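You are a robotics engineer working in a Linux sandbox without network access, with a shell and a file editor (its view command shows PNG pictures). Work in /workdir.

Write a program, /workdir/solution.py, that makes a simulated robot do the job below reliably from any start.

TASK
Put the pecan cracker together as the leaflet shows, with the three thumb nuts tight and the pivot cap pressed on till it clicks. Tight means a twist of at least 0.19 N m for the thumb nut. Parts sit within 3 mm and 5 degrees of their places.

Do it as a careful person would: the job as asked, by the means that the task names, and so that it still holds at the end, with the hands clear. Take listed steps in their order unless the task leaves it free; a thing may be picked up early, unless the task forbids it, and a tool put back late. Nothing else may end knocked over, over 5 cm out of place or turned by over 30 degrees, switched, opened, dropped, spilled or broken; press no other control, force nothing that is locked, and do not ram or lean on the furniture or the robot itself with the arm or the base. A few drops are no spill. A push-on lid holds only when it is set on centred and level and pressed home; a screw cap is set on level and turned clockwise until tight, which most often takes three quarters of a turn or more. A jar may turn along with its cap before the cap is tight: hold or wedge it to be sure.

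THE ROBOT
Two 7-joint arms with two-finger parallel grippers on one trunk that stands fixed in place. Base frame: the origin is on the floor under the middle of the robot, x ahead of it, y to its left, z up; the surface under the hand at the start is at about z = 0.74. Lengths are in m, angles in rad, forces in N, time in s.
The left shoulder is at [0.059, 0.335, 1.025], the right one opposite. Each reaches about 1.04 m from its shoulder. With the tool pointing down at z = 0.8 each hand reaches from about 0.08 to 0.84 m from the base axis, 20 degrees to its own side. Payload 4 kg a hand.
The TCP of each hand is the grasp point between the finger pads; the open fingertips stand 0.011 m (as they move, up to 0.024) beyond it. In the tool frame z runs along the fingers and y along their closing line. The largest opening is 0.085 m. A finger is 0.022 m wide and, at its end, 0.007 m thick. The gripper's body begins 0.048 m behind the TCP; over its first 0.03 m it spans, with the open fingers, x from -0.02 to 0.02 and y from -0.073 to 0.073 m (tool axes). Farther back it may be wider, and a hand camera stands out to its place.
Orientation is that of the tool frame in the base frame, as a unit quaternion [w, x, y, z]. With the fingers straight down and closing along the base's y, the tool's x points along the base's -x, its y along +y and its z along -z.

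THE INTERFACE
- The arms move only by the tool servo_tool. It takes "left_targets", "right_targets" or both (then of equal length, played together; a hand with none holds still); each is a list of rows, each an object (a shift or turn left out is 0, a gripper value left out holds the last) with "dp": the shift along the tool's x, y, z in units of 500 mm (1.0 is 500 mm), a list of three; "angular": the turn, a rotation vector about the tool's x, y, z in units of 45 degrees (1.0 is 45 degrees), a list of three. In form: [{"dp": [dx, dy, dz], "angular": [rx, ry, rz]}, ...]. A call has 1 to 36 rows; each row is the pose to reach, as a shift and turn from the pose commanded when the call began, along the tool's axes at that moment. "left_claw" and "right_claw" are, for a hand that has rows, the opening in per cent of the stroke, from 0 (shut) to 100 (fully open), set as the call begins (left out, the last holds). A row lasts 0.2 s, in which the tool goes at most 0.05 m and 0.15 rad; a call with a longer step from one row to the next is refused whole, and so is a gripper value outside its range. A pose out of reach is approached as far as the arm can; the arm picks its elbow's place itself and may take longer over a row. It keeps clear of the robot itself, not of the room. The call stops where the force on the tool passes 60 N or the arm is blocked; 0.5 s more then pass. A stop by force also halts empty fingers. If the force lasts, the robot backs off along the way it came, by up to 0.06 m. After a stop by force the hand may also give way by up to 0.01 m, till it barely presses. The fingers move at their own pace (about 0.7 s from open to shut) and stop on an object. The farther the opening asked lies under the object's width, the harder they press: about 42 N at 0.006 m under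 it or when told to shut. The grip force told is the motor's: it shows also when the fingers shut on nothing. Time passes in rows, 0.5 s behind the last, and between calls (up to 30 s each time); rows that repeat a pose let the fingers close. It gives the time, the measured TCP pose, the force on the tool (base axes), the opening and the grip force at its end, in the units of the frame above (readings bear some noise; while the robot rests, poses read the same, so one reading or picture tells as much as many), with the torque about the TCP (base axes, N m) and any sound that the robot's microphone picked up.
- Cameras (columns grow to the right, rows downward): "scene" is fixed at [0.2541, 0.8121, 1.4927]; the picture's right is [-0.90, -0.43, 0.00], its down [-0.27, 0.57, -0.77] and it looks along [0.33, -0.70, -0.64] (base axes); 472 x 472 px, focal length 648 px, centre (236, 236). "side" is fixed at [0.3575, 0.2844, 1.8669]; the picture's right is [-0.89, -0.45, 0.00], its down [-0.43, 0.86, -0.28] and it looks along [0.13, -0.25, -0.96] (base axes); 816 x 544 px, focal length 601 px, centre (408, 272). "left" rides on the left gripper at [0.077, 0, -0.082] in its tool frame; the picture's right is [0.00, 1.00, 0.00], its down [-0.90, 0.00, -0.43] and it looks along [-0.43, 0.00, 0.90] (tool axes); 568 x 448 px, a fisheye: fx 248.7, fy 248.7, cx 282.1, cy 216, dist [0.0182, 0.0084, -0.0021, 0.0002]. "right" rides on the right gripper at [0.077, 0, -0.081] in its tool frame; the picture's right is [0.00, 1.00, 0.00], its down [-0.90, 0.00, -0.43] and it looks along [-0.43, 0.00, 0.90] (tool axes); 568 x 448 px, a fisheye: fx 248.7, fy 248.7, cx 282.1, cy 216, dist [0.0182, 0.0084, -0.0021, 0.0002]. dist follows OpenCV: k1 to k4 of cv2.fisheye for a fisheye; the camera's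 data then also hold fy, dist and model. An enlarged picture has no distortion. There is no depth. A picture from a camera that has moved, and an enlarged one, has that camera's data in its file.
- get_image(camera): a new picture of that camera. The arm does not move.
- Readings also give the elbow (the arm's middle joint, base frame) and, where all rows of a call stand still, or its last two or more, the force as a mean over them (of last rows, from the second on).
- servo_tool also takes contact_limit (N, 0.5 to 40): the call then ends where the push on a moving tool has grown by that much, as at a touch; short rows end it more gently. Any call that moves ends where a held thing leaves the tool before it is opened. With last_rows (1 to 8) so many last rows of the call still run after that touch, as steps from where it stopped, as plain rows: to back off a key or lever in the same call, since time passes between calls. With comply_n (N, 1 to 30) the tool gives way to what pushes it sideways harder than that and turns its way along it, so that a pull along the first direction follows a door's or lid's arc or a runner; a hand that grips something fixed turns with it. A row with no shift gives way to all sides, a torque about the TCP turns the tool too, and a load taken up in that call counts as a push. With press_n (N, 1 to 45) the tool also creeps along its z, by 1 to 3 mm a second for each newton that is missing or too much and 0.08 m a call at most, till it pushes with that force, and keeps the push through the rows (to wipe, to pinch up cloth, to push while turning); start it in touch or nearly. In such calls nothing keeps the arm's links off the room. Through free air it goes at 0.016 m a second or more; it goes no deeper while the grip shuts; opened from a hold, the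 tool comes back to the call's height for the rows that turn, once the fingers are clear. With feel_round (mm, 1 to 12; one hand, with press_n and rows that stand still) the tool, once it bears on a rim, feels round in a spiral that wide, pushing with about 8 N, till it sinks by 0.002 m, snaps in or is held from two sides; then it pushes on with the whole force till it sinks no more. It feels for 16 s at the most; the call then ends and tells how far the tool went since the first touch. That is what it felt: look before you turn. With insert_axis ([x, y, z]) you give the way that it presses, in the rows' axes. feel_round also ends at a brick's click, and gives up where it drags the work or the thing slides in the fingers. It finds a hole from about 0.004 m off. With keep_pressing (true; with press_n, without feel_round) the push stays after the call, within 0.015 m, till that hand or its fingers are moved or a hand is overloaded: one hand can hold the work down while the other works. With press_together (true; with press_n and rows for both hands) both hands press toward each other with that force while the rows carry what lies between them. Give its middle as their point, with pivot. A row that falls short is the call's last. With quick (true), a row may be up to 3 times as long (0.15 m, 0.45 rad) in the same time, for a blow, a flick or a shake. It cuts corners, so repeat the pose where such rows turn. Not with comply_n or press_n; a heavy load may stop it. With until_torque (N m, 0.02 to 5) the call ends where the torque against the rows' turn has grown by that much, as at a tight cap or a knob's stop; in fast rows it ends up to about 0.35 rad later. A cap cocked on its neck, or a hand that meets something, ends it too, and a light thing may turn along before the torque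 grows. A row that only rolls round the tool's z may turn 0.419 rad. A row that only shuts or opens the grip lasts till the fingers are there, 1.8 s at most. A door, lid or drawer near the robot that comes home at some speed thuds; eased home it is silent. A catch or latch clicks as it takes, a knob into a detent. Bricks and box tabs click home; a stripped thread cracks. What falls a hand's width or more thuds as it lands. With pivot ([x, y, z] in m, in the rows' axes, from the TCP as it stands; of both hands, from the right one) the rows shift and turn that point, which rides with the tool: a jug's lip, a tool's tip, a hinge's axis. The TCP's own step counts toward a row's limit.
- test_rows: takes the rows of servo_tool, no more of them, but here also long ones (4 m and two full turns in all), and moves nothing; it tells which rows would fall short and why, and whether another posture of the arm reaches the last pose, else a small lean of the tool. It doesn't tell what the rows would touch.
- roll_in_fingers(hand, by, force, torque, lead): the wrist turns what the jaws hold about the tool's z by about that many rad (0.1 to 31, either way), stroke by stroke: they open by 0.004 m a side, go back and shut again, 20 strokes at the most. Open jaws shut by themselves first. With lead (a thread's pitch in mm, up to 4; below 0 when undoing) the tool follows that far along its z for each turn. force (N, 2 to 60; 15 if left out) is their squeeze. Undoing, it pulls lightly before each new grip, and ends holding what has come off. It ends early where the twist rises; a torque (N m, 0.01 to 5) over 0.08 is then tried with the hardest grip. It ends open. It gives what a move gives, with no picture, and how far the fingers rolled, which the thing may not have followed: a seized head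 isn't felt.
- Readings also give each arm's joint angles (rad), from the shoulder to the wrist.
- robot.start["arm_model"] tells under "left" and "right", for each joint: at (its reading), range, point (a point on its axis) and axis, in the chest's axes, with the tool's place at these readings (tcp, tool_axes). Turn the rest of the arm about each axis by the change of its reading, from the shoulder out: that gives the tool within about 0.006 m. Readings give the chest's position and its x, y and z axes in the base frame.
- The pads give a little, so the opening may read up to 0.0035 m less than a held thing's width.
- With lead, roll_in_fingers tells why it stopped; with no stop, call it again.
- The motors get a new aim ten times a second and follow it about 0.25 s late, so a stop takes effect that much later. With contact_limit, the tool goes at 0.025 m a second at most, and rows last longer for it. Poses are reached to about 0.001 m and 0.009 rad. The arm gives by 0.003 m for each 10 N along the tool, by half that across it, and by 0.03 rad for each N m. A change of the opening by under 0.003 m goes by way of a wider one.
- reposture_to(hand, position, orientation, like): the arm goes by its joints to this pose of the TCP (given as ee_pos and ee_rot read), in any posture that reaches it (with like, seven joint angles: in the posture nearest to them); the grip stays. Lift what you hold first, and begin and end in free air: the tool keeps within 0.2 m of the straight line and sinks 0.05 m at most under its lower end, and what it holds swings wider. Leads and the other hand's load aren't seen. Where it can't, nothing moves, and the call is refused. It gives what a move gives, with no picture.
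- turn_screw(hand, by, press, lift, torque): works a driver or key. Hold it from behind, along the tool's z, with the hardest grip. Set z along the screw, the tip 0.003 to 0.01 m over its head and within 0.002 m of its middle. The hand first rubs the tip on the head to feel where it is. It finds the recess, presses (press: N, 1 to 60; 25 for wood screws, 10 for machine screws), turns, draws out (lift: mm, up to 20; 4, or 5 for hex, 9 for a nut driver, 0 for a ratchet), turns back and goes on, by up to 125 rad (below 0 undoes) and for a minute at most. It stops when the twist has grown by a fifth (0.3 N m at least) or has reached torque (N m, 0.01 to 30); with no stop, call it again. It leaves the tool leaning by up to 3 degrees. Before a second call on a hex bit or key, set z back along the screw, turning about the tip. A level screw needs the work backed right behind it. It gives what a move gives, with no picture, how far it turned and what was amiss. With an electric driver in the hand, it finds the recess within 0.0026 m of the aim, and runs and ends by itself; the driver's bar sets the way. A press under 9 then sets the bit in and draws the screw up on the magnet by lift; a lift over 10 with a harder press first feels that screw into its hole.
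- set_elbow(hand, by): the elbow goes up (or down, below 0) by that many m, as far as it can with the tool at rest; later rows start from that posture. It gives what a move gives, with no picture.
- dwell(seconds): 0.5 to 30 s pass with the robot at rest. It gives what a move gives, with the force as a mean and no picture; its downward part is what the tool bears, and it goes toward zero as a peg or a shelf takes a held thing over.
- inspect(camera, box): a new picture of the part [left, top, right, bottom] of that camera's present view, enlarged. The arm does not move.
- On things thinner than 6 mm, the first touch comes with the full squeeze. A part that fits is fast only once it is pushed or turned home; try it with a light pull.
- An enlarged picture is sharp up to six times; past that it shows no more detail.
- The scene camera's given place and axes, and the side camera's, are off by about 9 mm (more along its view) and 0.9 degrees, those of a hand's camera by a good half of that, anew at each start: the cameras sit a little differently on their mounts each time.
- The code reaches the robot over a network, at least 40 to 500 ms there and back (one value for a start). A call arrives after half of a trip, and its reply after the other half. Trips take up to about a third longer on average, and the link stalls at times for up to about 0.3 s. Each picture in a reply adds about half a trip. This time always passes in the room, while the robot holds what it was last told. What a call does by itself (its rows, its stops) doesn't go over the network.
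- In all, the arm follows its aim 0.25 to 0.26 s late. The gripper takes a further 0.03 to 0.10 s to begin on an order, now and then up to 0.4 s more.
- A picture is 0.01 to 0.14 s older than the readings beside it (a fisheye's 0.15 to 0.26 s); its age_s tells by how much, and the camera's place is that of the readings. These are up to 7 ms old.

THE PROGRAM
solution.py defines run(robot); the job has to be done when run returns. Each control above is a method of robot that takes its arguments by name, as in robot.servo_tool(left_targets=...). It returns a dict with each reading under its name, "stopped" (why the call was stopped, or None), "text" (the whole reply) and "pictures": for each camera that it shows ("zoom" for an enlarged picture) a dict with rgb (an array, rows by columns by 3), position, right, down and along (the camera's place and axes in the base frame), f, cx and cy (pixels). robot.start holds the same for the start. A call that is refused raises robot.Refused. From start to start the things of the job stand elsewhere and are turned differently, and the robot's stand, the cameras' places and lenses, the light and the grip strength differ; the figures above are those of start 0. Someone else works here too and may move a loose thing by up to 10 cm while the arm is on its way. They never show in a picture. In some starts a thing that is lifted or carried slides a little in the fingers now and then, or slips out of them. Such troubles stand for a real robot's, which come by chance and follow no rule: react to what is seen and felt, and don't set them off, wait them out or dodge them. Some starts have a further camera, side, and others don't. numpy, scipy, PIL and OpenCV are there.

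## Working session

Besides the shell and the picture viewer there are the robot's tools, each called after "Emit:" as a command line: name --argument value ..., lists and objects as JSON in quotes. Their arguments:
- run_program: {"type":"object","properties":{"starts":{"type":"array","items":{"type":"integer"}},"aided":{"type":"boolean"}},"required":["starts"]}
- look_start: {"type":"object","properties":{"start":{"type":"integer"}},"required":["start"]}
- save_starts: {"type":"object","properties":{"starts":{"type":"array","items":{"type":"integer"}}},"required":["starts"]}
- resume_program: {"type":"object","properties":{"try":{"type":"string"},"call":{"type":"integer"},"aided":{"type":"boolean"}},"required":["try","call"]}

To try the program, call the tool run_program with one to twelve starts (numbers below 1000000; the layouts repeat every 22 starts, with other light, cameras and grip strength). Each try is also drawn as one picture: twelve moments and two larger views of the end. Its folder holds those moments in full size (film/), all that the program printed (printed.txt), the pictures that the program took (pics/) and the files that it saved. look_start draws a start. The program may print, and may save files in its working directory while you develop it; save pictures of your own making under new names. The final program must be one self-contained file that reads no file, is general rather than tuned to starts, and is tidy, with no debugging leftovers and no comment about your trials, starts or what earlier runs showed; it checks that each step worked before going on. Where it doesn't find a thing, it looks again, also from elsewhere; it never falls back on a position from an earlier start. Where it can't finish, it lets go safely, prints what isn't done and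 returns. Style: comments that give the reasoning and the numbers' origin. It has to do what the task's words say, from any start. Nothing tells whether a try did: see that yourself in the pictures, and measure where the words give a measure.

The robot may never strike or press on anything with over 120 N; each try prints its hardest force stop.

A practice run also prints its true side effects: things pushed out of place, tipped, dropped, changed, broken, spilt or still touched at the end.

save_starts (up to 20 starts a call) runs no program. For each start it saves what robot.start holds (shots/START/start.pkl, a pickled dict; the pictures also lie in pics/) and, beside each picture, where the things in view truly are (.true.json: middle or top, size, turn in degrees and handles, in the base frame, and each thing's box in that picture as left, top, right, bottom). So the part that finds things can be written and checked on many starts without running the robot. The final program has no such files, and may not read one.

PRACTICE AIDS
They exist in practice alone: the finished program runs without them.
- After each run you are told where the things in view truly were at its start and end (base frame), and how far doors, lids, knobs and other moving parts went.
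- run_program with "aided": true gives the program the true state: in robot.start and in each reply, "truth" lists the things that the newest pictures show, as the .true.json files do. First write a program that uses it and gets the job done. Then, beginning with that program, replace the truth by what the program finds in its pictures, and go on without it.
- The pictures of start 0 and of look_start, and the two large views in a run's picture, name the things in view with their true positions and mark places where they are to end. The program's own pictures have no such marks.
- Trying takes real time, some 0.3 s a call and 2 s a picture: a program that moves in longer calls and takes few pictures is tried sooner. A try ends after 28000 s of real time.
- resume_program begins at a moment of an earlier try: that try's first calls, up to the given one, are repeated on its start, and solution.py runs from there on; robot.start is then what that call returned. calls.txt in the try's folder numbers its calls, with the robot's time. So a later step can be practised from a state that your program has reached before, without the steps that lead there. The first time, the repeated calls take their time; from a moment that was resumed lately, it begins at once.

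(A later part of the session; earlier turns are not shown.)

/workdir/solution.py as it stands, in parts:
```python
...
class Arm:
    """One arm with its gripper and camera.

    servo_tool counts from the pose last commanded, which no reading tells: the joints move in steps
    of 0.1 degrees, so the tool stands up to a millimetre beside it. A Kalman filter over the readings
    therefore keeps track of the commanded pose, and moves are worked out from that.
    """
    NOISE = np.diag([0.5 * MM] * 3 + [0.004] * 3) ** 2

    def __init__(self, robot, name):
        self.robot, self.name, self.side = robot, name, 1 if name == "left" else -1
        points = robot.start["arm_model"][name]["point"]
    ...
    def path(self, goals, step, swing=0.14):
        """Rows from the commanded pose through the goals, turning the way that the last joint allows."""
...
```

```bash
cd /workdir && python dev/chk.py <<'E'
644 601 -6 769 22; 497 -34 767 22; 590 3 774 21; 588 3 780 -158; 748 48 774 22; 648 25 779 22; 541 -17 774 22; 492 -37 787 0; 577 28 792 0; 598 -24 792 0; 686 9 783 0
645 624 80 769 28; 524 41 767 27; 612 87 774 27; 610 87 780 -153; 764 148 774 28; 667 115 779 28; 566 62 774 28; 519 38 787 0; 597 111 792 0; 623 61 792 0; 707 103 783 0
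647 532 185 769 0; 426 197 767 0; 524 197 774 1; 522 197 780 -180; 687 181 774 1; 586 198 779 0; 472 197 774 -180; 522 169 792 0; 419 196 787 0; 522 225 792 0; 616 167 783 0
648 656 129 769 -88; 663 237 767 -88; 667 137 774 -88; 668 140 780 92; 657 -27 774 -88; 670 75 779 -87; 666 190 774 92; 695 141 792 0; 663 243 787 0; 639 138 792 0; 641 45 784 0
649 660 20 769 -90; 672 127 767 -90; 672 27 774 -90; 671 30 780 -90; 655 -135 774 -90; 671 -34 779 -90; 672 80 774 -90; 672 133 787 0; 700 30 792 0; 644 30 792 0; 642 -64 783 0
650 539 159 769 180; 645 146 767 179; 546 147 774 180; 549 147 780 0; 383 165 774 179; 484 147 779 179; 598 146 774 180; 549 175 792 0; 549 119 792 0; 652 147 787 0; 455 178 783 0
651 502 176 769 -9; 398 205 767 -9; 496 189 774 -9; 494 189 780 171; 655 145 774 -10; 557 180 779 -10; 445 198 774 -9; 392 206 787 0; 489 162 792 0; 498 217 792 0; 582 144 783 0
652 565 75 769 -177; 673 69 767 -177; 575 64 774 -177; 577 64 780 -177; 410 71 774 -177; 513 60 779 -177; 625 66 774 3; 575 91 792 0; 679 69 787 0; 578 35 792 0; 481 88 783 0
653 518 205 769 164; 617 163 767 164; 523 190 774 164; 525 190 780 -16; 370 252 774 164; 463 207 779 164; 572 176 774 -16; 623 162 787 0; 532 217 792 0; 516 163 792 0; 442 245 784 0
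654 726 -105 769 -96; 750 0 767 -96; 738 -99 774 -96; 740 -96 780 84; 704 -259 774 -96; 731 -161 779 -97; 744 -47 774 -96; 767 -99 792 0; 750 6 787 0; 711 -93 792 0; 699 -187 783 0
E
cmp solution.py out/final_045.py && echo same; sed -n 170,306p runs/046_start646/calls.txt | tr '\n' ';' | sed 's/servo_tool/S/g; s/inspect/I/g'; ls runs/046_start646/pics | grep png | tr '\n' ' '; grep -n "    def " solution.py | sed -n '/def survey/,$p' | head -50; grep -n "def see_bed\|def expect_bed\|def calibrate\|def survey\|def look_down" solution.py
```

```text
644 OK  worst keeper 1.8 mm, ram 0.9 deg | anv 0.9 ram 1.2 kee 1.8 lev 1.0 bar 1.4 gua 0.3 cap 0.5 nut 0.7
645 OK  worst keeper 1.1 mm, anvil 0.7 deg | anv 0.3 ram 0.7 kee 1.1 lev 0.1 bar 1.1 gua 1.0 cap 0.3 nut 0.6
647 OK  worst anvil 1.2 mm, ram 0.7 deg | anv 1.2 ram 0.1 kee 0.1 lev 0.6 bar 0.7 gua 0.3 cap 0.4 nut 0.4
648 OK  worst cap 1.3 mm, bar 0.6 deg | anv 0.8 ram 0.8 kee 0.7 lev 0.7 bar 0.6 gua 0.8 cap 1.3 nut 0.7
649 OK  worst bar 1.0 mm, anvil 0.0 deg | anv 0.0 ram 1.0 kee 1.0 lev 0.5 bar 1.0 gua 0.0 cap 0.0 nut 0.0
650 OK  worst guard 1.2 mm, anvil 0.8 deg | anv 1.1 ram 1.0 kee 0.1 lev 0.7 bar 1.0 gua 1.2 cap 0.7 nut 0.4
651 OK  worst bar 1.0 mm, lever 0.7 deg | anv 0.4 ram 0.2 kee 0.5 lev 0.9 bar 1.0 gua 0.5 cap 0.6 nut 0.6
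652 OK  worst ram 1.5 mm, anvil 0.2 deg | anv 0.5 ram 1.5 kee 1.4 lev 0.7 bar 1.3 gua 0.7 cap 0.9 nut 1.0
653 OK  worst bar 1.5 mm, anvil 0.1 deg | anv 0.9 ram 1.4 kee 1.0 lev 0.9 bar 1.5 gua 0.9 cap 1.2 nut 0.9
654 OK  worst bar 1.6 mm, bar 0.9 deg | anv 0.7 ram 1.0 kee 1.1 lev 0.5 bar 1.6 gua 0.5 cap 0.4 nut 0.4
same
170 474.1 s I;171 475.6 s S;172 475.7 s I;173 481.2 s S;174 483.5 s S;175 485.0 s S;176 486.2 s S;177 486.4 s I;178 491.4 s S;179 491.5 s I;180 493.2 s S;181 496.7 s S;182 498.1 s S;183 502.7 s S;184 502.8 s I;185 504.5 s S;186 504.7 s I;187 508.1 s S;188 510.0 s S;189 511.5 s S;190 516.5 s S;191 516.6 s I;192 520.7 s S;193 522.1 s S;194 523.6 s S;195 527.9 s S;196 528.0 s I;197 531.0 s S;198 531.2 s I;199 534.6 s S;200 539.2 s S;201 539.4 s I;202 542.1 s S;203 542.3 s I;204 545.9 s S;205 546.1 s I;206 549.0 s S;207 549.2 s I;208 553.0 s S;209 554.6 s S;210 557.8 s S;211 561.3 s S;212 561.5 s I;213 564.4 s S;214 564.6 s I;215 568.4 s S;216 568.5 s I;217 571.3 s S;218 571.5 s I;219 576.1 s S;220 579.8 s S;221 580.0 s I;222 582.9 s S;223 583.1 s I;224 586.7 s S;225 588.1 s S;226 591.4 s S;227 594.9 s S;228 595.0 s I;229 598.0 s S;230 598.2 s I;231 601.6 s S;232 605.9 s S;233 606.1 s I;234 608.9 s S;235 609.1 s I;236 612.6 s S;237 612.8 s I;238 615.8 s S;239 615.9 s I;240 619.6 s S;241 621.1 s S;242 624.4 s S;243 628.1 s S;244 628.2 s I;245 631.2 s S;246 631.3 s I;247 634.7 s S;248 638.8 s S;249 639.0 s I;250 641.7 s S;251 641.9 s I;252 645.5 s S;253 645.6 s I;254 648.6 s S;255 648.8 s I;256 652.5 s S;257 654.0 s S;258 657.2 s S;259 660.7 s S;260 660.9 s I;261 663.8 s S;262 664.0 s I;263 667.8 s S;264 667.9 s I;265 670.7 s S;266 670.8 s I;267 675.6 s S;268 679.3 s S;269 679.4 s I;270 682.4 s S;271 682.6 s I;272 686.0 s S;273 687.5 s S;274 690.8 s S;275 694.2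 s S;276 694.4 s I;277 697.4 s S;278 697.5 s I;279 700.9 s S;280 705.2 s S;281 705.4 s I;282 708.1 s S;283 708.3 s I;284 711.9 s S;285 712.0 s I;286 715.0 s S;287 715.2 s I;288 719.0 s S;289 720.4 s S;290 723.7 s S;291 727.4 s S;292 727.5 s I;293 730.5 s S;294 730.7 s I;295 734.1 s S;296 738.2 s S;297 738.3 s I;298 741.1 s S;299 741.3 s I;300 744.8 s S;301 745.0 s I;302 748.0 s S;303 748.4 s I;304 752.1 s S;305 753.6 s S;306 756.9 s S;000_left.png 000_right.png 000_scene.png 000_side.png 007_zoom.png 010_zoom.png 014_zoom.png 016_zoom.png 019_zoom.png 021_zoom.png 024_zoom.png 027_zoom.png 030_zoom.png 034_zoom.png 037_zoom.png 040_zoom.png 045_zoom.png 053_zoom.png 055_zoom.png 061_zoom.png 067_zoom.png 073_zoom.png 075_zoom.png 081_zoom.png 171_zoom.png 178_zoom.png 180_zoom.png 185_zoom.png 187_zoom.png 193_zoom.png 201_zoom.png 206_zoom.png 208_zoom.png 213_zoom.png 216_zoom.png 221_zoom.png 223_zoom.png 228_zoom.png 234_zoom.png 236_zoom.png 239_zoom.png 241_zoom.png 243_zoom.png 246_zoom.png 251_zoom.png 253_zoom.png 255_zoom.png 257_zoom.png 261_zoom.png 263_zoom.png 268_zoom.png 270_zoom.png 273_zoom.png 275_zoom.png 278_zoom.png 280_zoom.png 285_zoom.png 287_zoom.png 290_zoom.png 292_zoom.png 295_zoom.png 297_zoom.png 302_zoom.png 304_zoom.png 306_zoom.png 308_zoom.png 311_zoom.png 314_zoom.png 319_zoom.png 321_zoom.png 324_zoom.png 326_zoom.png 328_zoom.png 330_zoom.png 336_zoom.png 338_zoom.png 341_zoom.png 343_zoom.png 345_zoom.png 347_zoom.png 1125:    def survey(self, step, aside):
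1154:    def see_fallen_in(self, step):
1163:    def look_round(self, kind, point):
1169:    def seek(self, kind):
1186:    def move_bed(self, T):
1191:    def see_bed(self, views, reaches, least=0.45):
1200:    def expect_bed(self, view, reaches):
1204:    def see_loose(self, part, view):
1218:    def see_held(self, view):
1226:        def tried(T):
1250:    def plan(self, part, place):
1277:    def take(self, part, place):
1290:    def grasp(self, part, take, width):
1306:    def let_go(self):
1311:    def look_at_held(self):
1316:    def set_down(self, spot):
1329:    def site(self):
1343:    def reserved(self):
1349:    def make_room(self):
1362:    def drag_bed(self, site):
1392:    def place_of(self, step):
1399:    def insert(self, step, put):
1406:        def tool(height):
1409:        def look(view, reaches):
1436:    def press_cap(self):
1448:    def strokes(self, nut, seat):
1467:    def tighten(self, nut):
1506:    def wring(self, poses, axis):
1516:    def see_fitted(self, part, view):
1528:    def check(self, part, there=False):
1547:    def shove(self, part):
1556:    def fetch(self, step):
1568:    def mount(self, step):
1592:    def clear_hand(self):
1079:    def look_down(self, point, radius, winding=0.6):
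1103:    def calibrate(self, arm):
1125:    def survey(self, step, aside):
1191:    def see_bed(self, views, reaches, least=0.45):
1200:    def expect_bed(self, view, reaches):
```

View /workdir/runs/046_start646/film.png

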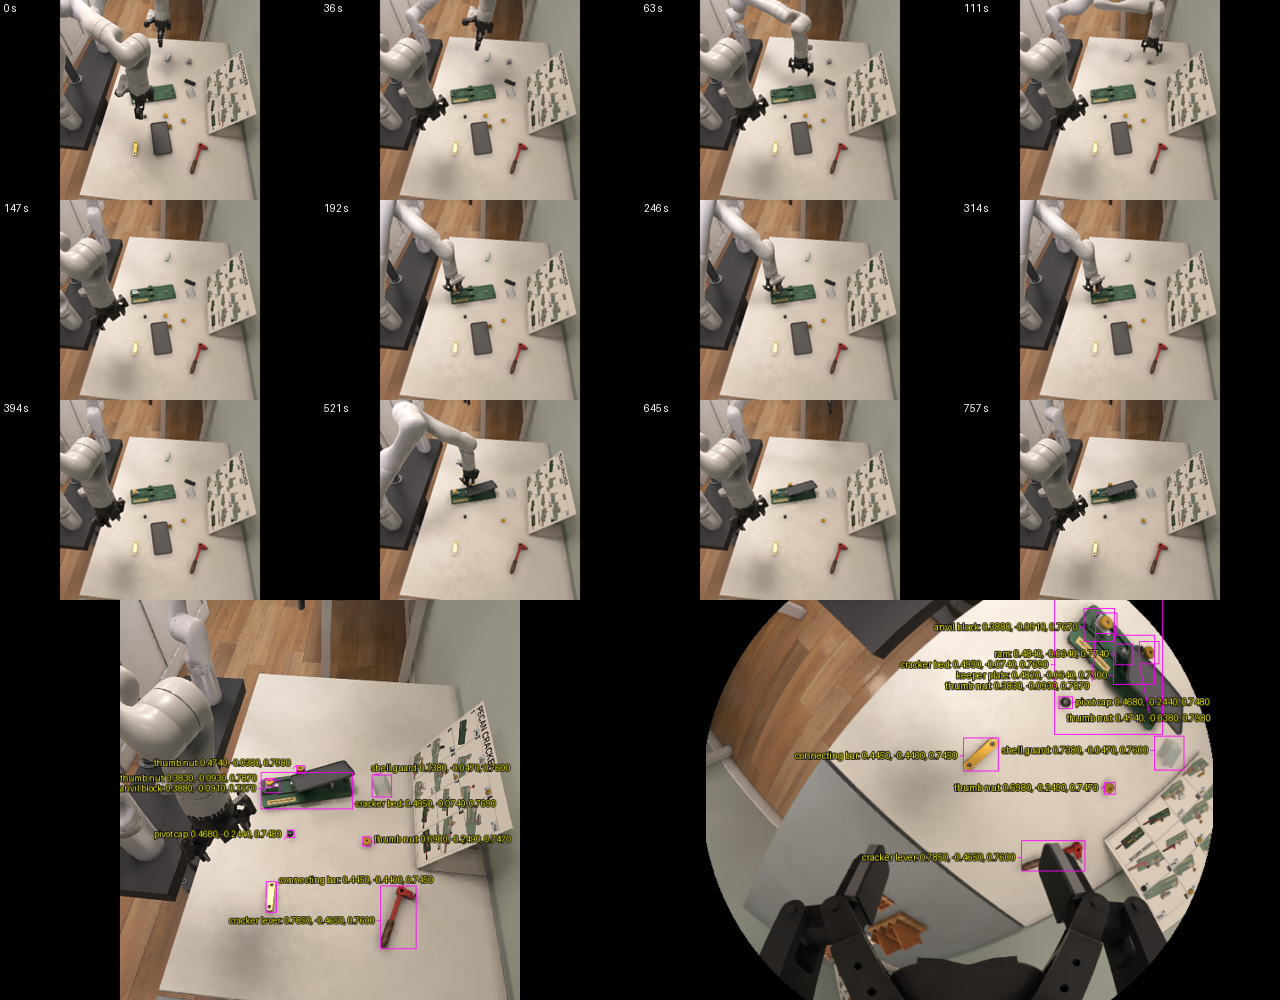

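```bash
cd /workdir && sed -n 1024,1215p solution.py
```

```text
class Job:
    """What is known of the table, and the steps of the work. One hand works at a time; the other waits at its home."""

    def __init__(self, robot):
        self.arms = [Arm(robot, "left"), Arm(robot, "right")]
        self.things, self.bed = [], None
        self.busy = None        # the arm that is out over the table
        self.held = None        # what that hand holds
        self.last_seen = {}     # by name: where to begin looking for a thing that's missing
        self.dropped = {}       # by name: where a part fell; it may lie any way up
        self.misses = collections.defaultdict(list)     # by name: where a part seemed to be, but couldn't be taken

    def others(self, *but):
        return [thing for thing in self.things if thing not in but]

    def fitted(self, step):
        return next((thing for thing in self.things if thing.step is step), None)

    # ------------------------------------------------------------ moving about

    def move(self, *goals, **options):
        """Move the busy hand, and watch that what it holds is still there."""
        arm = self.busy
        stopped = arm.move(*goals, **options)
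        if self.held:
            part = self.held.part
            part.pose = arm.pose @ self.held.hold
            if arm.opening < self.held.width - 4 * MM:
                self.held, self.dropped[part.name] = None, part.middle
                raise Trouble(f"the {part.name} slipped out of the fingers")
        return stopped

    def travel(self, arm, goal, opening=None):
        """Bring a hand to a pose through free air, once the other one is out of the way."""
        if goal is not arm.home:
            self.park(other for other in self.arms if other is not arm)
        self.busy = arm
        if arm.stuck or arm.twisted and not self.held:
            # The joints' way is known only to 0.2 m, so it begins high up and back from the leaflet.
            high = arm.drawn_in(raised(arm.aim, max(0, 0.95 - arm.aim[2, 3])))
            self.move(high, shifted(high, (min(0, 0.55 - high[0, 3]), 0, 0)), step=0.03)
            arm.straighten()
        part = self.held and self.held.part
        way = route(arm, goal, self.others(part), part and (part.shape, self.held.hold))
        stopped = self.move(*way, opening=opening, step=0.03 if part else 0.04)
        if stopped:
            arm.shunned.append(goal)
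            raise Trouble(f"the {arm.name} arm was stopped on its way: {stopped}")

    def park(self, arms):
        for arm in arms:
            if norm(arm.pose[:3, 3] - arm.home[:3, 3]) > 0.01:
                self.travel(arm, arm.home)
                self.busy = None

    def look_down(self, point, radius, winding=0.6):
        """A picture of the surroundings of a point from 0.2 m above; for a far point the hand leans."""
        arm = min(self.arms, key=lambda arm: norm(point - arm.shoulder) - 0.08 * (arm is self.busy))
        bearing = arm.bearing(point)
        for lean in np.arange(0, 41, 5) * DEG:
            T = (flat(*point[:2], TABLE, bearing) @ frame(turn=(0, -lean, 0))
                 @ flat(0, 0, 0.2, arm.side * winding) @ DOWN)
            if arm.stretch(T) < REACH and room(fingers(STROKE), T, self.things) > 0.02:
                break
        self.travel(arm, arm.drawn_in(T), STROKE)
        return arm.look(point, radius)

    # ------------------------------------------------------------ looking

    def overviews(self, aside):
        """Two rows of three pictures that take in the whole worktop, all shifted that far aside."""
        views = []
        for y, far, order in (-0.33, 0.69, -1), (0.02, 0.66, 1), (0.33, 0.69, -1):
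            arm = self.arms[y + aside < 0]
            for x, pitch, middle, radius in ((0.52, -12, 0.47, 0.24), (far, 12, 0.77, 0.29))[::order]:
                self.travel(arm, arm.drawn_in(frame((x, y + aside, 1.08), (0, -pitch * DEG, 0)) @ DOWN), STROKE)
                views.append(arm.look((middle, y + aside, TABLE), radius))
        return views

    def calibrate(self, arm):
        """Find how the camera really sits on the hand, from three views of the bed that must agree.

        The hand turns by a third of a circle between them and steps aside, or the camera's roll wouldn't show.
        """
        middle, views = self.bed.middle, []
        bearing = arm.bearing(middle)
        for winding, aside in (60, 0.07), (180, 0), (300, -0.07):
            T = flat(*middle[:2], 0.90, bearing) @ flat(0, -arm.side * aside, 0, arm.side * winding * DEG) @ DOWN
            self.travel(arm, arm.drawn_in(T), STROKE)
            views.append(arm.look(middle, 0.15))
        doubt = 10, 10, 0.05, 0.1, 0.1, 3
        for depth in 0, -0.01, 0.01:        # the bare slab first: its outline can't be mistaken for another edge
            arm.fix = frame((0, 0, depth))
            T = fit(SLAB, on_table(self.bed.pose), views, doubt, (20, 20, 14, 10, 7, 5), calibrate=True)[0]
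            T, quality, _ = fit(BED, T, views, doubt, (4, 3, 2, 1, 1, 0.6), calibrate=True)
            if quality > 0.72:
                self.bed.pose, arm.calibrated = T, True
                return
        arm.fix = np.eye(4)
        raise Trouble("the views of the bed don't agree")

    def survey(self, step, aside):
        """Find the bed and all that isn't on it yet; large things first, as they hide and mimic small ones."""
        views = self.overviews(aside)
        if not (all(arm.calibrated for arm in self.arms) and self.see_bed(views, (6, 4, 2, 1), least=0.65)):
            found = best_of(*(find(KINDS["bed"], [view], []) for view in views))
            if not found:
                raise Trouble("the cracker's bed is nowhere to be seen")
            if not self.bed:
                self.bed = Thing(KINDS["bed"], found[1])
            self.move_bed(found[1])
        self.last_seen.update({thing.name: thing.middle for thing in self.things if not thing.step})
        self.things = [self.bed] + [thing for thing in self.things if thing.step or thing.name == "leaflet"]
        for arm in self.arms:
            if not arm.calibrated:
                self.calibrate(arm)
        if not self.fitted(step):
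            self.see_fallen_in(step)
        wanted = ["leaflet", "tray"] + [step.name for step in STEPS]
        for thing in self.others(self.bed):
            wanted.remove(thing.name)
        for name in sorted(wanted, key=list(KINDS).index):
            found = find(KINDS[name], views, self.things, name in self.dropped, self.misses[name])
            if name == "leaflet" and not found:     # the hands must keep clear of it; parts are sought in their turn
                found = find(KINDS[name], views + self.overviews(aside + 0.06), self.things)
            if name == step.name and name in self.dropped and not (found and found[0] > 0.8):
                found = best_of(found, self.look_round(KINDS[name], self.dropped[name]))
            if found:
                self.things.append(Thing(KINDS[name], found[1]))

    def see_fallen_in(self, step):
        """A part that slipped out over its place may have dropped into it, where a search of the table misses it."""
        if step.name in self.dropped:
            kind, place = KINDS[step.name], raised(self.place_of(step), LOOSE_FIT.get(step.name, 0))
            view = self.look_down(apply(place, kind.shape.middle), kind.shape.radius + 0.04)
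            score, T = kind.settle(place, [view], cover_of(self.things), (4, 2, 1, 0.6))
            if score > 0.7:
                self.things.append(Thing(kind, T))

    def look_round(self, kind, point):
        """The best match for a fallen part near a point, in close views from three sides."""
        views = [self.look_down(np.r_[point[:2], TABLE], 0.15, winding) for winding in (0.6, 2.6, 4.6)]
        misses = self.misses[kind.name]
        return best_of(find(kind, views, self.things, True, misses), find_propped(kind, views, self.things, misses))

    def seek(self, kind):
        """Look for a missing part from close by: where it was, on the bed, then all over, till a match is good."""
        points, found = [*apply(self.bed.pose, [(-0.08, 0, 0), (0.08, 0, 0)])], None
        points += [np.array([x, y, TABLE]) for y in (-0.45, -0.22, 0, 0.22, 0.45) for x in (0.38, 0.58, 0.76)]
        if kind.name in self.last_seen:
            points.insert(0, self.last_seen[kind.name])
        for point in points:
            found = best_of(found, self.look_round(kind, point))
            if found and found[0] > 0.65:
                break
        if not found:
            self.misses[kind.name].clear()      # so it may be at one of those places after all
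            raise Trouble(f"no {kind.name} is to be seen")
        self.things.append(Thing(kind, found[1]))
        self.dropped[kind.name] = self.things[-1].middle
        return self.things[-1]

    def move_bed(self, T):
        change = T @ inv(self.bed.pose)
        for thing in [self.bed] + [thing for thing in self.things if thing.step]:
            thing.pose = change @ thing.pose

    def see_bed(self, views, reaches, least=0.45):
        """Bring the bed's pose up to date; it rests on the table, whatever earlier pictures said."""
        T, quality, seen = fit(BED, on_table(self.bed.pose), views, (3, 3, 0.5, 0.1, 0.1, 1), reaches,
                               cover_of(self.others(self.bed)))
        if quality < least or seen < 0.05:
            return False
        self.move_bed(T)
        return True

    def expect_bed(self, view, reaches):
        if not self.see_bed([view], reaches):
            raise Trouble("the bed isn't where it was")

    def see_loose(self, part, view):
        """Measure where a part lies, and which way up if it may have fallen."""
        kind, others = part.kind, self.others(part)
        score, pose = kind.settle(part.pose, [view], cover_of(others), (6, 4, 2, 1, 0.6))
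        rival = part.name in self.dropped and find(kind, [view], others, fallen=True)
        if rival and rival[0] > score + 0.03:
            score, pose = rival
        if score < 0.45:
            self.misses[part.name].append(part.middle)
            raise Trouble(f"the {part.name} isn't where it was")
        if not kind.period and pose[:3, 2] @ part.pose[:3, 2] > np.cos(DEG):        # a round part has no heading
            pose[:3, :3] = part.pose[:3, :3]
```

```bash
cd /workdir && python - <<'E'
from PIL import Image, ImageDraw
import os
fs=['runs/046_start646/pics/%03d_zoom.png'%n for n in (7,10,201,206,208,213)]
W=430
M=Image.new('RGB',(W*3,W*2))
for i,f in enumerate(fs):
    im=Image.open(f).convert('RGB'); im.thumbnail((W,W)); ImageDraw.Draw(im).text((3,3),os.path.basename(f),fill='red')
    M.paste(im,(i%3*W,i//3*W))
M.save('out/m646.png')
E
sed -n 1215,1328p solution.py
```

```text
            pose[:3, :3] = part.pose[:3, :3]
        part.pose = levelled(pose, LEANING)

    def see_held(self, view):
        """Measure how the part lies in the fingers. It can slide and tip between the pads, not across them.

        Depth shows poorly in one picture, so the last hold is trusted while it fits, and slid ones are tried only then.
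        """
        part, hold, width, _ = self.held
        pads = frame((0, 0, fingertip(width) - 6 * MM))

        def tried(T):
            T, quality, _ = fit(part.shape, T, [view], (2, 0.7, 0.7, 0.7, 3, 0.7), (2.5, 1.5, 1, 0.6, 0.4),
                                axes=view.tool[:3, :3])
            return quality, T

        quality, T = tried(view.tool @ hold)
        # A slide down the pads looks like a shift along the tool's x, and is the likelier past a grip's usual 1.2 mm.
        middle, forth = apply(T, part.shape.middle), view.tool[:3, 0]
        sight = middle - view.pose[:3, 3]
        excess = (middle - apply(view.tool @ hold, part.shape.middle)) @ forth - 1.2 * MM
        if excess > 0:
            quality, T = tried(shifted(T, -sight * excess / (sight @ forth)))
        if quality < 0.8:
            slides = itertools.product((0, -4, 4), (0, 3, 6), (0, -7, 7, -15, 15))
            slid = max((tried(view.tool @ pads @ frame((x * MM, 0, z * MM), (0, tip * DEG, 0)) @ inv(pads) @ hold)
                        for x, z, tip in slides), key=first)
            if slid[0] > quality + 0.1:
                quality, T = tried(slid[1])
        if quality > 0.5:
            part.pose, self.held = T, self.held._replace(hold=inv(view.tool) @ T)
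        return quality > 0.5

    # ------------------------------------------------------------ taking and putting

    def plan(self, part, place):
        """How to bring a part to its place, or else to a free spot from which that is easier; and which it is.

        Without a place, any free spot will do. A fallen part always goes to a free spot, turned on the way.
        """
        things, direct = self.others(part), Plan()
        if place is not None and part.pose[2, 2] > np.cos(LEANING):
            direct = best_plan(self.arms, part, things, place)
        if direct.cost > 5.5:       # about what it's worth to set a part down and take it anew
            pick, spots = best_plan(self.arms, part, things), []
            if pick.arm is None and part.name in self.dropped:
                pick = best_plan(self.arms, part, things, source=makeshifts)
            if pick.arm is None:
                self.misses[part.name].append(part.middle)
                raise Trouble(f"neither hand can get at the {part.name}")
            for spot in free_spots(part, pick.up, things + self.reserved(), pick.arm, pick.tool):
                then = best_plan(self.arms, Thing(part.kind, spot), things, place if pick.up[2] == 1 else None).cost
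                spots.append((then, spot))
                if then < 3 or len(spots) >= 7 and min(spots, key=first)[0] < 8:
                    break
            then, spot = min(spots, key=first, default=(np.inf, None))
            if then + 2.5 < direct.cost:
                return pick._replace(put=spot), False
        if direct.arm is None:
            raise Trouble(f"no grip will bring the {part.name} to its place")
        return direct, True

    def take(self, part, place):
        """Grip the part, after a look from close above. Returns the pose it is to get, and whether that's the place."""
        for _ in range(4):
            plan, direct = self.plan(part, place)
            part.pose = plan.take
            self.travel(plan.arm, raised(plan.take @ plan.tool, HOVER), STROKE)
            self.see_loose(part, plan.arm.look(part.middle, part.shape.radius + 0.02))
            change = difference(part.pose, plan.take)
            if norm(change[:3]) < 8 * MM and norm(change[3:]) < 8 * DEG:
                self.grasp(part, part.pose @ plan.tool, plan.grip.width)
                return plan.put, direct
        raise Trouble(f"the {part.name} won't hold still")

    def grasp(self, part, take, width):
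        """Come down from above, as wide open as there is room for, and close the fingers."""
        arm, things = self.busy, self.others(part)
        more = next((more for more in (18, 14) if room(fingers(width + more * MM), take, things) > 3 * MM), 10)
        above = shifted(take, 0.02 * part.pose[:3, :3] @ part.side_up)      # a leaning part is met square on
        self.move(raised(above, HOVER - 0.02), raised(above, 0.02), opening=width + more * MM, rest=0)
        if self.move(above, take, step=4 * MM, contact_limit=8):
            arm.shunned.append(take)
            raise Trouble(f"the fingers were stopped on the way to the {part.name}")
        arm.grip(0)
        if abs(arm.opening - width) > 3.5 * MM:
            self.misses[part.name].append(part.middle)
            raise Trouble(f"the fingers didn't close on the {part.name}")
        missed = apply(inv(take), arm.pose[:3, 3]) * (1, 0, 1)        # along y the closing fingers centre the part
        self.held = Held(part, frame(-missed) @ inv(take) @ part.pose, arm.opening, part.side_up)

    def let_go(self):
        arm, self.held = self.busy, None
        arm.grip(arm.opening + SLACK + MM)
        arm.move(arm.drawn_in(raised(arm.aim, HOVER)))

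    def look_at_held(self):
        part = self.held.part
        middle = (part.pose[:3, 3] + self.busy.pose[:3, 3]) / 2
        return self.busy.look(middle, min(part.shape.radius, 0.05) + 0.03)

    def set_down(self, spot):
        """Lay the held part on a free spot, ending on a light touch."""
        part = self.held.part
        self.travel(self.busy, raised(spot, 0.04) @ inv(self.held.hold))
        self.see_held(self.look_at_held())
        goal = spot @ inv(self.held.hold)
        self.move(raised(goal, 15 * MM), rest=0)
        self.move(raised(goal, -MM), step=1.5 * MM, contact_limit=5)
        self.let_go()
        part.pose = spot

    # ------------------------------------------------------------ making room for the lever
```

View /workdir/out/m646.png

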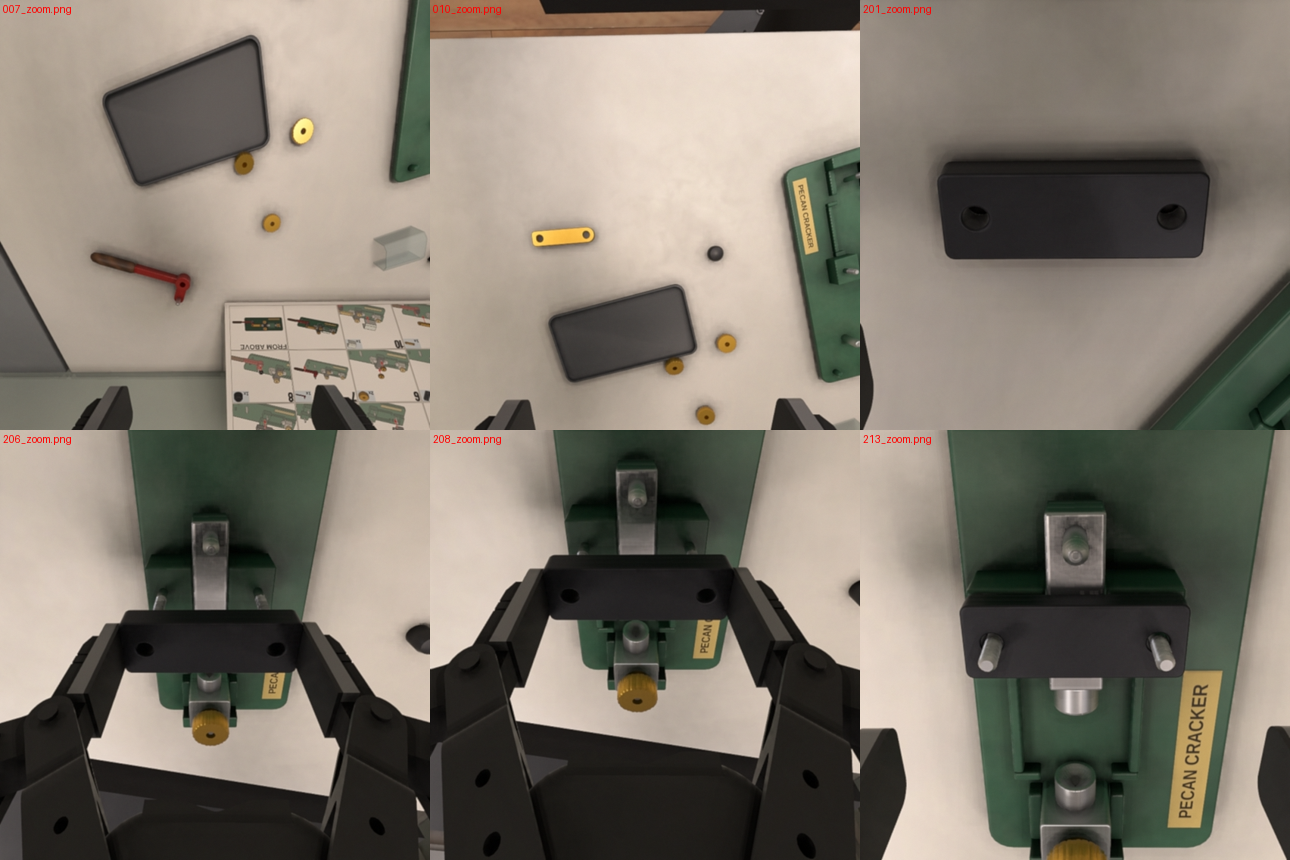

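```bash
cd /workdir && grep -n -i "tray" solution.py; sed -n 800,1003p solution.py
```

```text
408:TRAY = Shape([box(-94.5, 94.5, -49.5, 49.5, 0, 4, 10)] + [box(-87, 87, s * 44.5, s * 49.3, 4, 9.5) for s in (1, -1)]
724:    Kind("lever", LEVER, RED, cell=3), Kind("tray", TRAY, GREY, 180, cell=4),
739:    """How high over the table a small thing would lie here: in the tray, or on the bed's slab."""
741:        if thing.name in ("tray", "bed") and thing.shape.hides(
763:                for thing in others if thing.name != "tray"):
1142:        wanted = ["leaflet", "tray"] + [step.name for step in STEPS]
1334:        leaflet, tray = ([thing for thing in self.things if thing.name == name] for name in ("leaflet", "tray"))
1339:            if room(LEVER, T @ LEVER_STEP.place, leaflet) > 8 * MM and room(BED, T, leaflet + tray) > 8 * MM:
        score, T = kind.rate(start, views, cover, (10, 10, 10, lean, lean, 10), (8, 5, 3, 2, 1, 0.8), len(views))
        toppling = max(rest[2, :3] @ T[2, :3] for rest in kind.rests) < 0.5
        known = any(norm(thing.middle - apply(T, kind.shape.middle)) < 9 * MM for thing in others)
        return (0 if sunk(T, slab) or toppling or known else score), T

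    for rest in kind.rests:
        places, tried = [c for view in views for z in (0, 0.02) for c in kind.search(view, [], raised(rest, z))], []
        for score, T, eye in sorted(places, key=first, reverse=True):
            if score < 0.2 or len(tried) == 8:
                break
            sight = eye - apply(T, kind.shape.middle)
            starts = [shifted(T, sight / sight[2] * (TABLE + rest[2, 3] + z * MM - T[2, 3]))
                      for z in (0, 7, 14, 22, 32, 44)]          # up to the keeper's top
            if not any(kind.apart(starts[0], other) < (4 * kind.cell,) for other in tried):
                tried.append(starts[0])
                found.append(max(map(rate, starts), key=first))
    for leans in (18, -18, 36, -36), (18, -18):
        turns = [0 * UP, 180 * UP] + [lean * axis for lean in leans for axis in (AHEAD, ACROSS)]
        found = [max((rate(T, turn) for turn in turns), key=first)
                 for _, T in sorted(found, key=first, reverse=True)[:4]]

    def believed(score, T):
        """A slight lean shows poorly, so it must fit much better than lying level does."""
        even, level_pose = rate(levelled(T), lean=0.2)
        margin = 0.12 if kind.apart(T, level_pose)[1] < 15 * DEG else 0.03
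        return score * trust(kind, T, misses), level_pose if even > score - margin else T

    found = [believed(score, T) for score, T in found if score > 0.6 and not sunk(T, cover)]
    return best_of(*(match for match in found if match[0] > 0.4))


# ---------------------------------------------------------------- planning

class Grip:
    """A way to take a part: the fingertips' middle (mm, in its frame), the hand's heading, the width held."""

    def __init__(self, tips, heading, width, cost=0.0):
        self.tips, self.heading, self.width, self.cost = np.multiply(tips, MM), heading * DEG, width * MM, cost

    def tool(self, turned, tilt):
        """The tool in the part's frame, tilted about its closing line; no corner of a pad sinks by that."""
        corner = 11 * MM * np.sin(tilt)
        return (flat(*self.tips, self.heading + turned) @ frame((-corner, 0, abs(corner)), (0, tilt, 0))
                @ DOWN @ frame((0, 0, -fingertip(self.width))))


# The first grip of each part is the one that suits its place on the bed. The others close at right angles
# to it: a part beyond the upright hand's reach can only be taken by a hand that leans toward the robot.
GRIPS = {
    "anvil": [Grip((0, 0, 11), 0, 29.8), Grip((6, 0, 4), 90, 41.9, 3)],
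    "ram": [Grip((-5, 0, 3), 0, 19.4), Grip((-32, 0, 3), 0, 19.4, 1), Grip((0, 0, 21.5), 90, 8, 4),
            Grip((-32, 0, 5), 90, 79.9, 12)],
    "keeper": [Grip((0, 0, 2.2), 0, 27.8), Grip((0, 0, 2.2), 90, 75.8, 1.5)],
    "lever": [Grip((27, 0, 3), 0, 11.6), Grip((62, 0, 3), 0, 11.6, 1), Grip((0, 26, 3), 90, 17.6, 3)],
    "bar": [Grip((0, 0, 2.2), 0, 18.7), Grip((0, 0, 2.2), 90, 79.6, 5)],
    "guard": [Grip((0, 0, 14), 0, 45.8), Grip((0, 0, 14), 90, 54.6, 4)],
    "nut": [Grip((0, 0, 4), 0, 25.4), Grip((0, 0, 8), 0, 25.4, 2.5)],
    "cap": [Grip((0, 0, 3), 0, 20), Grip((0, 0, 7.5), 0, 20, 3)],
    "bed": [Grip((-9.9, y, 22.5), 90, 31.5) for y in (-12.2, 36.2)]}       # the two blocks under the keeper
# Where a part that has fallen over is taken: here the point is the middle of the faces that the pads meet.
PINCHES = {
    "anvil": [Grip((0, 0, 12.8), 0, 29.8), Grip((6, 0, 10), 90, 41.9)],
    "ram": [Grip((-32, 0, 9.7), 90, 79.9)],
    "keeper": [Grip((0, 0, 4.6), 90, 75.8)],
    "bar": [Grip((0, 0, 4.7), 90, 79.6)],
    "guard": [Grip((0, 0, 18), 0, 45.8), Grip((0, 0, 38), 90, 54.6)],
    "nut": [Grip((0, 0, 10.2), 0, 25.4)],
    "cap": [Grip((0, 0, 6), 0, 20)]}
TILTS = np.array([0, 4, -4, 8, -8, 12, -12, 17, -17, 22, 28, 34, 40, 46, 52]) * DEG      # over 0 the camera rises
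RIGHTING = 65 * DEG     # a quarter turn from this tilt ends at -25 degrees, with the camera well over the table
LEANING = 3 * DEG       # a loose part that seems to lean by less is taken to lie level
HOVER = 0.06            # the hand looks from this far above where it will grip or let go
SLACK = 7 * MM          # the fingers let go by opening this much
# The tool's pose on the part, the part's poses when taken and put, and its axis that points up when it's put.
Plan = collections.namedtuple("Plan", "cost arm grip tool take put up", defaults=[np.inf] + [None] * 6)


def fingers(opening):
    return hand_shape(round(min(opening, STROKE) / MM))


def room(shape, T, things):
    return min([thing.gap(shape, T) for thing in things], default=1.0)


def awkwardness(arm, T, opening, things):
    """What speaks against a pose of the hand; infinite where it's out of reach or would touch something.

    The limits follow from the arm model's joint ranges. Costs are in the unit of the grips': 1 for 5 degrees of tilt.
    """
    stretch, twist = max(arm.stretch(T), arm.stretch(raised(T, HOVER))), abs(arm.winding(T) - np.pi)
    wrist = apply(T, (0, 0, -WRIST))
    inward = T[:2, 2] @ unit((arm.shoulder - wrist)[:2])    # a tool that points back bends the wrist most
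    outward = max(0, -inward) * (T[2, 2] > -0.5)            # steep and in line with the forearm, it flips the wrist
    if (not 0.35 < stretch < REACH or twist > np.pi - 0.3 or inward > 0.3 or outward > 0.35
            or wrist[0] < 0.22 or arm.side * wrist[1] < -0.25):
        return np.inf
    hand = fingers(opening)
    gap = room(hand, T, things)
    if gap < 0.8 * MM or apply(T, hand.corners)[:, 2].min() < TABLE + MM:
        return np.inf
    tried = sum(norm(off[:2]) < 0.02 and norm(off[3:]) < 0.3 for off in (difference(T, F) for F in arm.shunned))
    return (max(0, 1 - gap / (8 * MM)) * 3 + max(0, stretch - 0.68) * 20 + outward * 5
            + max(0, twist - 2.4) + max(0, -arm.side * wrist[1]) * 4 + tried * 6)


def pinches(kind, up):
    """The holds on a fallen part: those that turn it a quarter toward upright, and dearer ones that only move it."""
    for grip, sense, tilt in itertools.product(PINCHES[kind.name], (1, -1), (RIGHTING, *TILTS)):
        line = sense * flat(0, 0, 0, grip.heading)[:3, 1].round()
        toward = np.cross(line, up)
        then = toward if tilt == RIGHTING else up
        stable = any(rest[2, :3] @ then > 0.5 for rest in kind.rests)
        if line @ up or tilt == RIGHTING and not (stable and then[2] > up[2]):
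            continue
        z = -np.cos(tilt) * up - np.sin(tilt) * toward
        tool = np.eye(4)
        tool[:3] = np.c_[np.cross(line, z), line, z, grip.tips - z * (fingertip(grip.width) - 9 * MM)]
        for side in up, then:           # the fingers keep 2 mm off the table, before and after
            low = (apply(tool, fingers(grip.width).corners) @ side).min() - (kind.shape.corners @ side).min()
            tool = shifted(tool, side * max(0, 2 * MM - low))
        yield 0 if tilt == RIGHTING else 8 + abs(tilt) / (5 * DEG), grip, tool, then


def makeshifts(kind, up):
    """Shallow holds across a part's body, also off its middle: they only serve to get it out of a tight corner."""
    body = kind.shape.solids[0].reshape(-1, 3) if kind.period else kind.shape.corners / MM
    low, high = body.min(0), body.max(0)
    for line, aside, depth, tilt in itertools.product((*np.eye(3), *-np.eye(3)), (0, 8, -8), (3, 0), TILTS):
        grip = Grip((aside, 0, -depth), 0, abs(line @ (high - low)), abs(aside) / 3 + 3 - depth)
        if not line @ up:
            axes = frame((low + high) / 2 * MM)
            axes[:3, :3] = np.c_[np.cross(line, up), line, up]
            yield grip.cost + abs(tilt) / (5 * DEG), grip, axes @ grip.tool(0, tilt), up


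def proper_holds(kind, up):
    return pinches(kind, up) if up[2] < 1 else (
        (grip.cost + abs(tilt) / (5 * DEG), grip, grip.tool(turned, tilt), UP) for grip in GRIPS[kind.name]
        for turned in (0, np.pi)[:1 + (kind.period > 4)] for tilt in TILTS)


@functools.cache
def holds(source, kind, up):
    """Each (cost, grip, tool's pose on the part, its axis that ends up) where only the pads touch; cheapest first."""
    part, options = Thing(kind, np.eye(4)), source(kind, np.array(up))
    return sorted((o for o in options if part.gap(fingers(o[1].width + 4 * MM), o[2]) > MM), key=first)


def best_plan(arms, part, things, place=None, only=None, source=proper_holds):
    """The cheapest way to take a part (with any grip, or only that one) and, if a place is given, to put it there."""
    best = Plan()
    ends = [(levelled(part.pose, LEANING), 10 * MM)] + [(place, SLACK)] * (place is not None)
    options = [option for option in holds(source, part.kind, part.side_up) if only in (None, option[1])]
    for (cost, grip, tool, up), arm in itertools.product(options, arms):
        poses = []
        for pose, slack in ends:
            if cost >= best.cost:
                break
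            more, T = min(((awkwardness(arm, T @ tool, grip.width + slack, things), T)
                           for T in part.kind.alike(pose)), key=first)
            cost += more
            poses.append(T)
        if cost < best.cost:
            best = Plan(cost, arm, grip, tool, poses[0], poses[-1], up)
    return best


def free_spots(part, up, things, arm, tool):
    """Yields clear poses on the table, near enough for either hand, for a part that this arm holds so."""
    grid = sorted(itertools.product(np.arange(0.34, 0.64, 0.03), np.arange(-0.3, 0.31, 0.03)),
                  key=lambda p: np.hypot(p[0] - 0.4, p[1]))
    rest = part.shape.laid(up)
    facing = lean_and_yaw(rest @ tool @ DOWN)[1]
    for x, y in grid:
        if room(NUT, flat(x, y, TABLE), things) < 0.03:
            continue
        for winding in np.array([180, 135, 225, 90, 270, 45, 315]) * DEG:
            T = flat(x, y, TABLE, arm.bearing(np.array([x, y, 0])) + arm.side * winding - facing) @ rest
            if room(part.shape, T, things) >= 0.03 and awkwardness(arm, T @ tool, STROKE, things) < 2:
                yield T


def route(arm, goal, things, load=None):
    """Poses that lead to the goal: up, across and down, as low as leaves room for the hand and its load.

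    The load is a part's shape and its pose in the tool frame.
    """
    bodies = [(fingers(STROKE if load is None else arm.opening), np.eye(4))] + [load] * (load is not None)

    def lowest(T):
        return min(apply(T @ offset, shape.corners)[:, 2].min() for shape, offset in bodies) - TABLE

    def clear(T):
        return lowest(T) > 0.02 and all(room(shape, T @ offset, things) > 8 * MM for shape, offset in bodies)

    for front, height in itertools.product((np.inf, 0.66, 0.56), (0.05, 0.075, 0.11, 0.15)):
        a, b = (arm.drawn_in(raised(T, max(0, height - lowest(T)))) for T in (arm.aim, goal))
        back = [shifted(T, (min(0, front - T[0, 3]), 0, 0)) for T in (a, b)]        # away from the leaflet
        across = arm.path([a, *back, b], 0.02)[len(arm.path([a], 0.02)):]
        if all(clear(T) for T in across):
            return [a, *back, b, goal]
    raise Trouble("there is no clear way for the hand")
```

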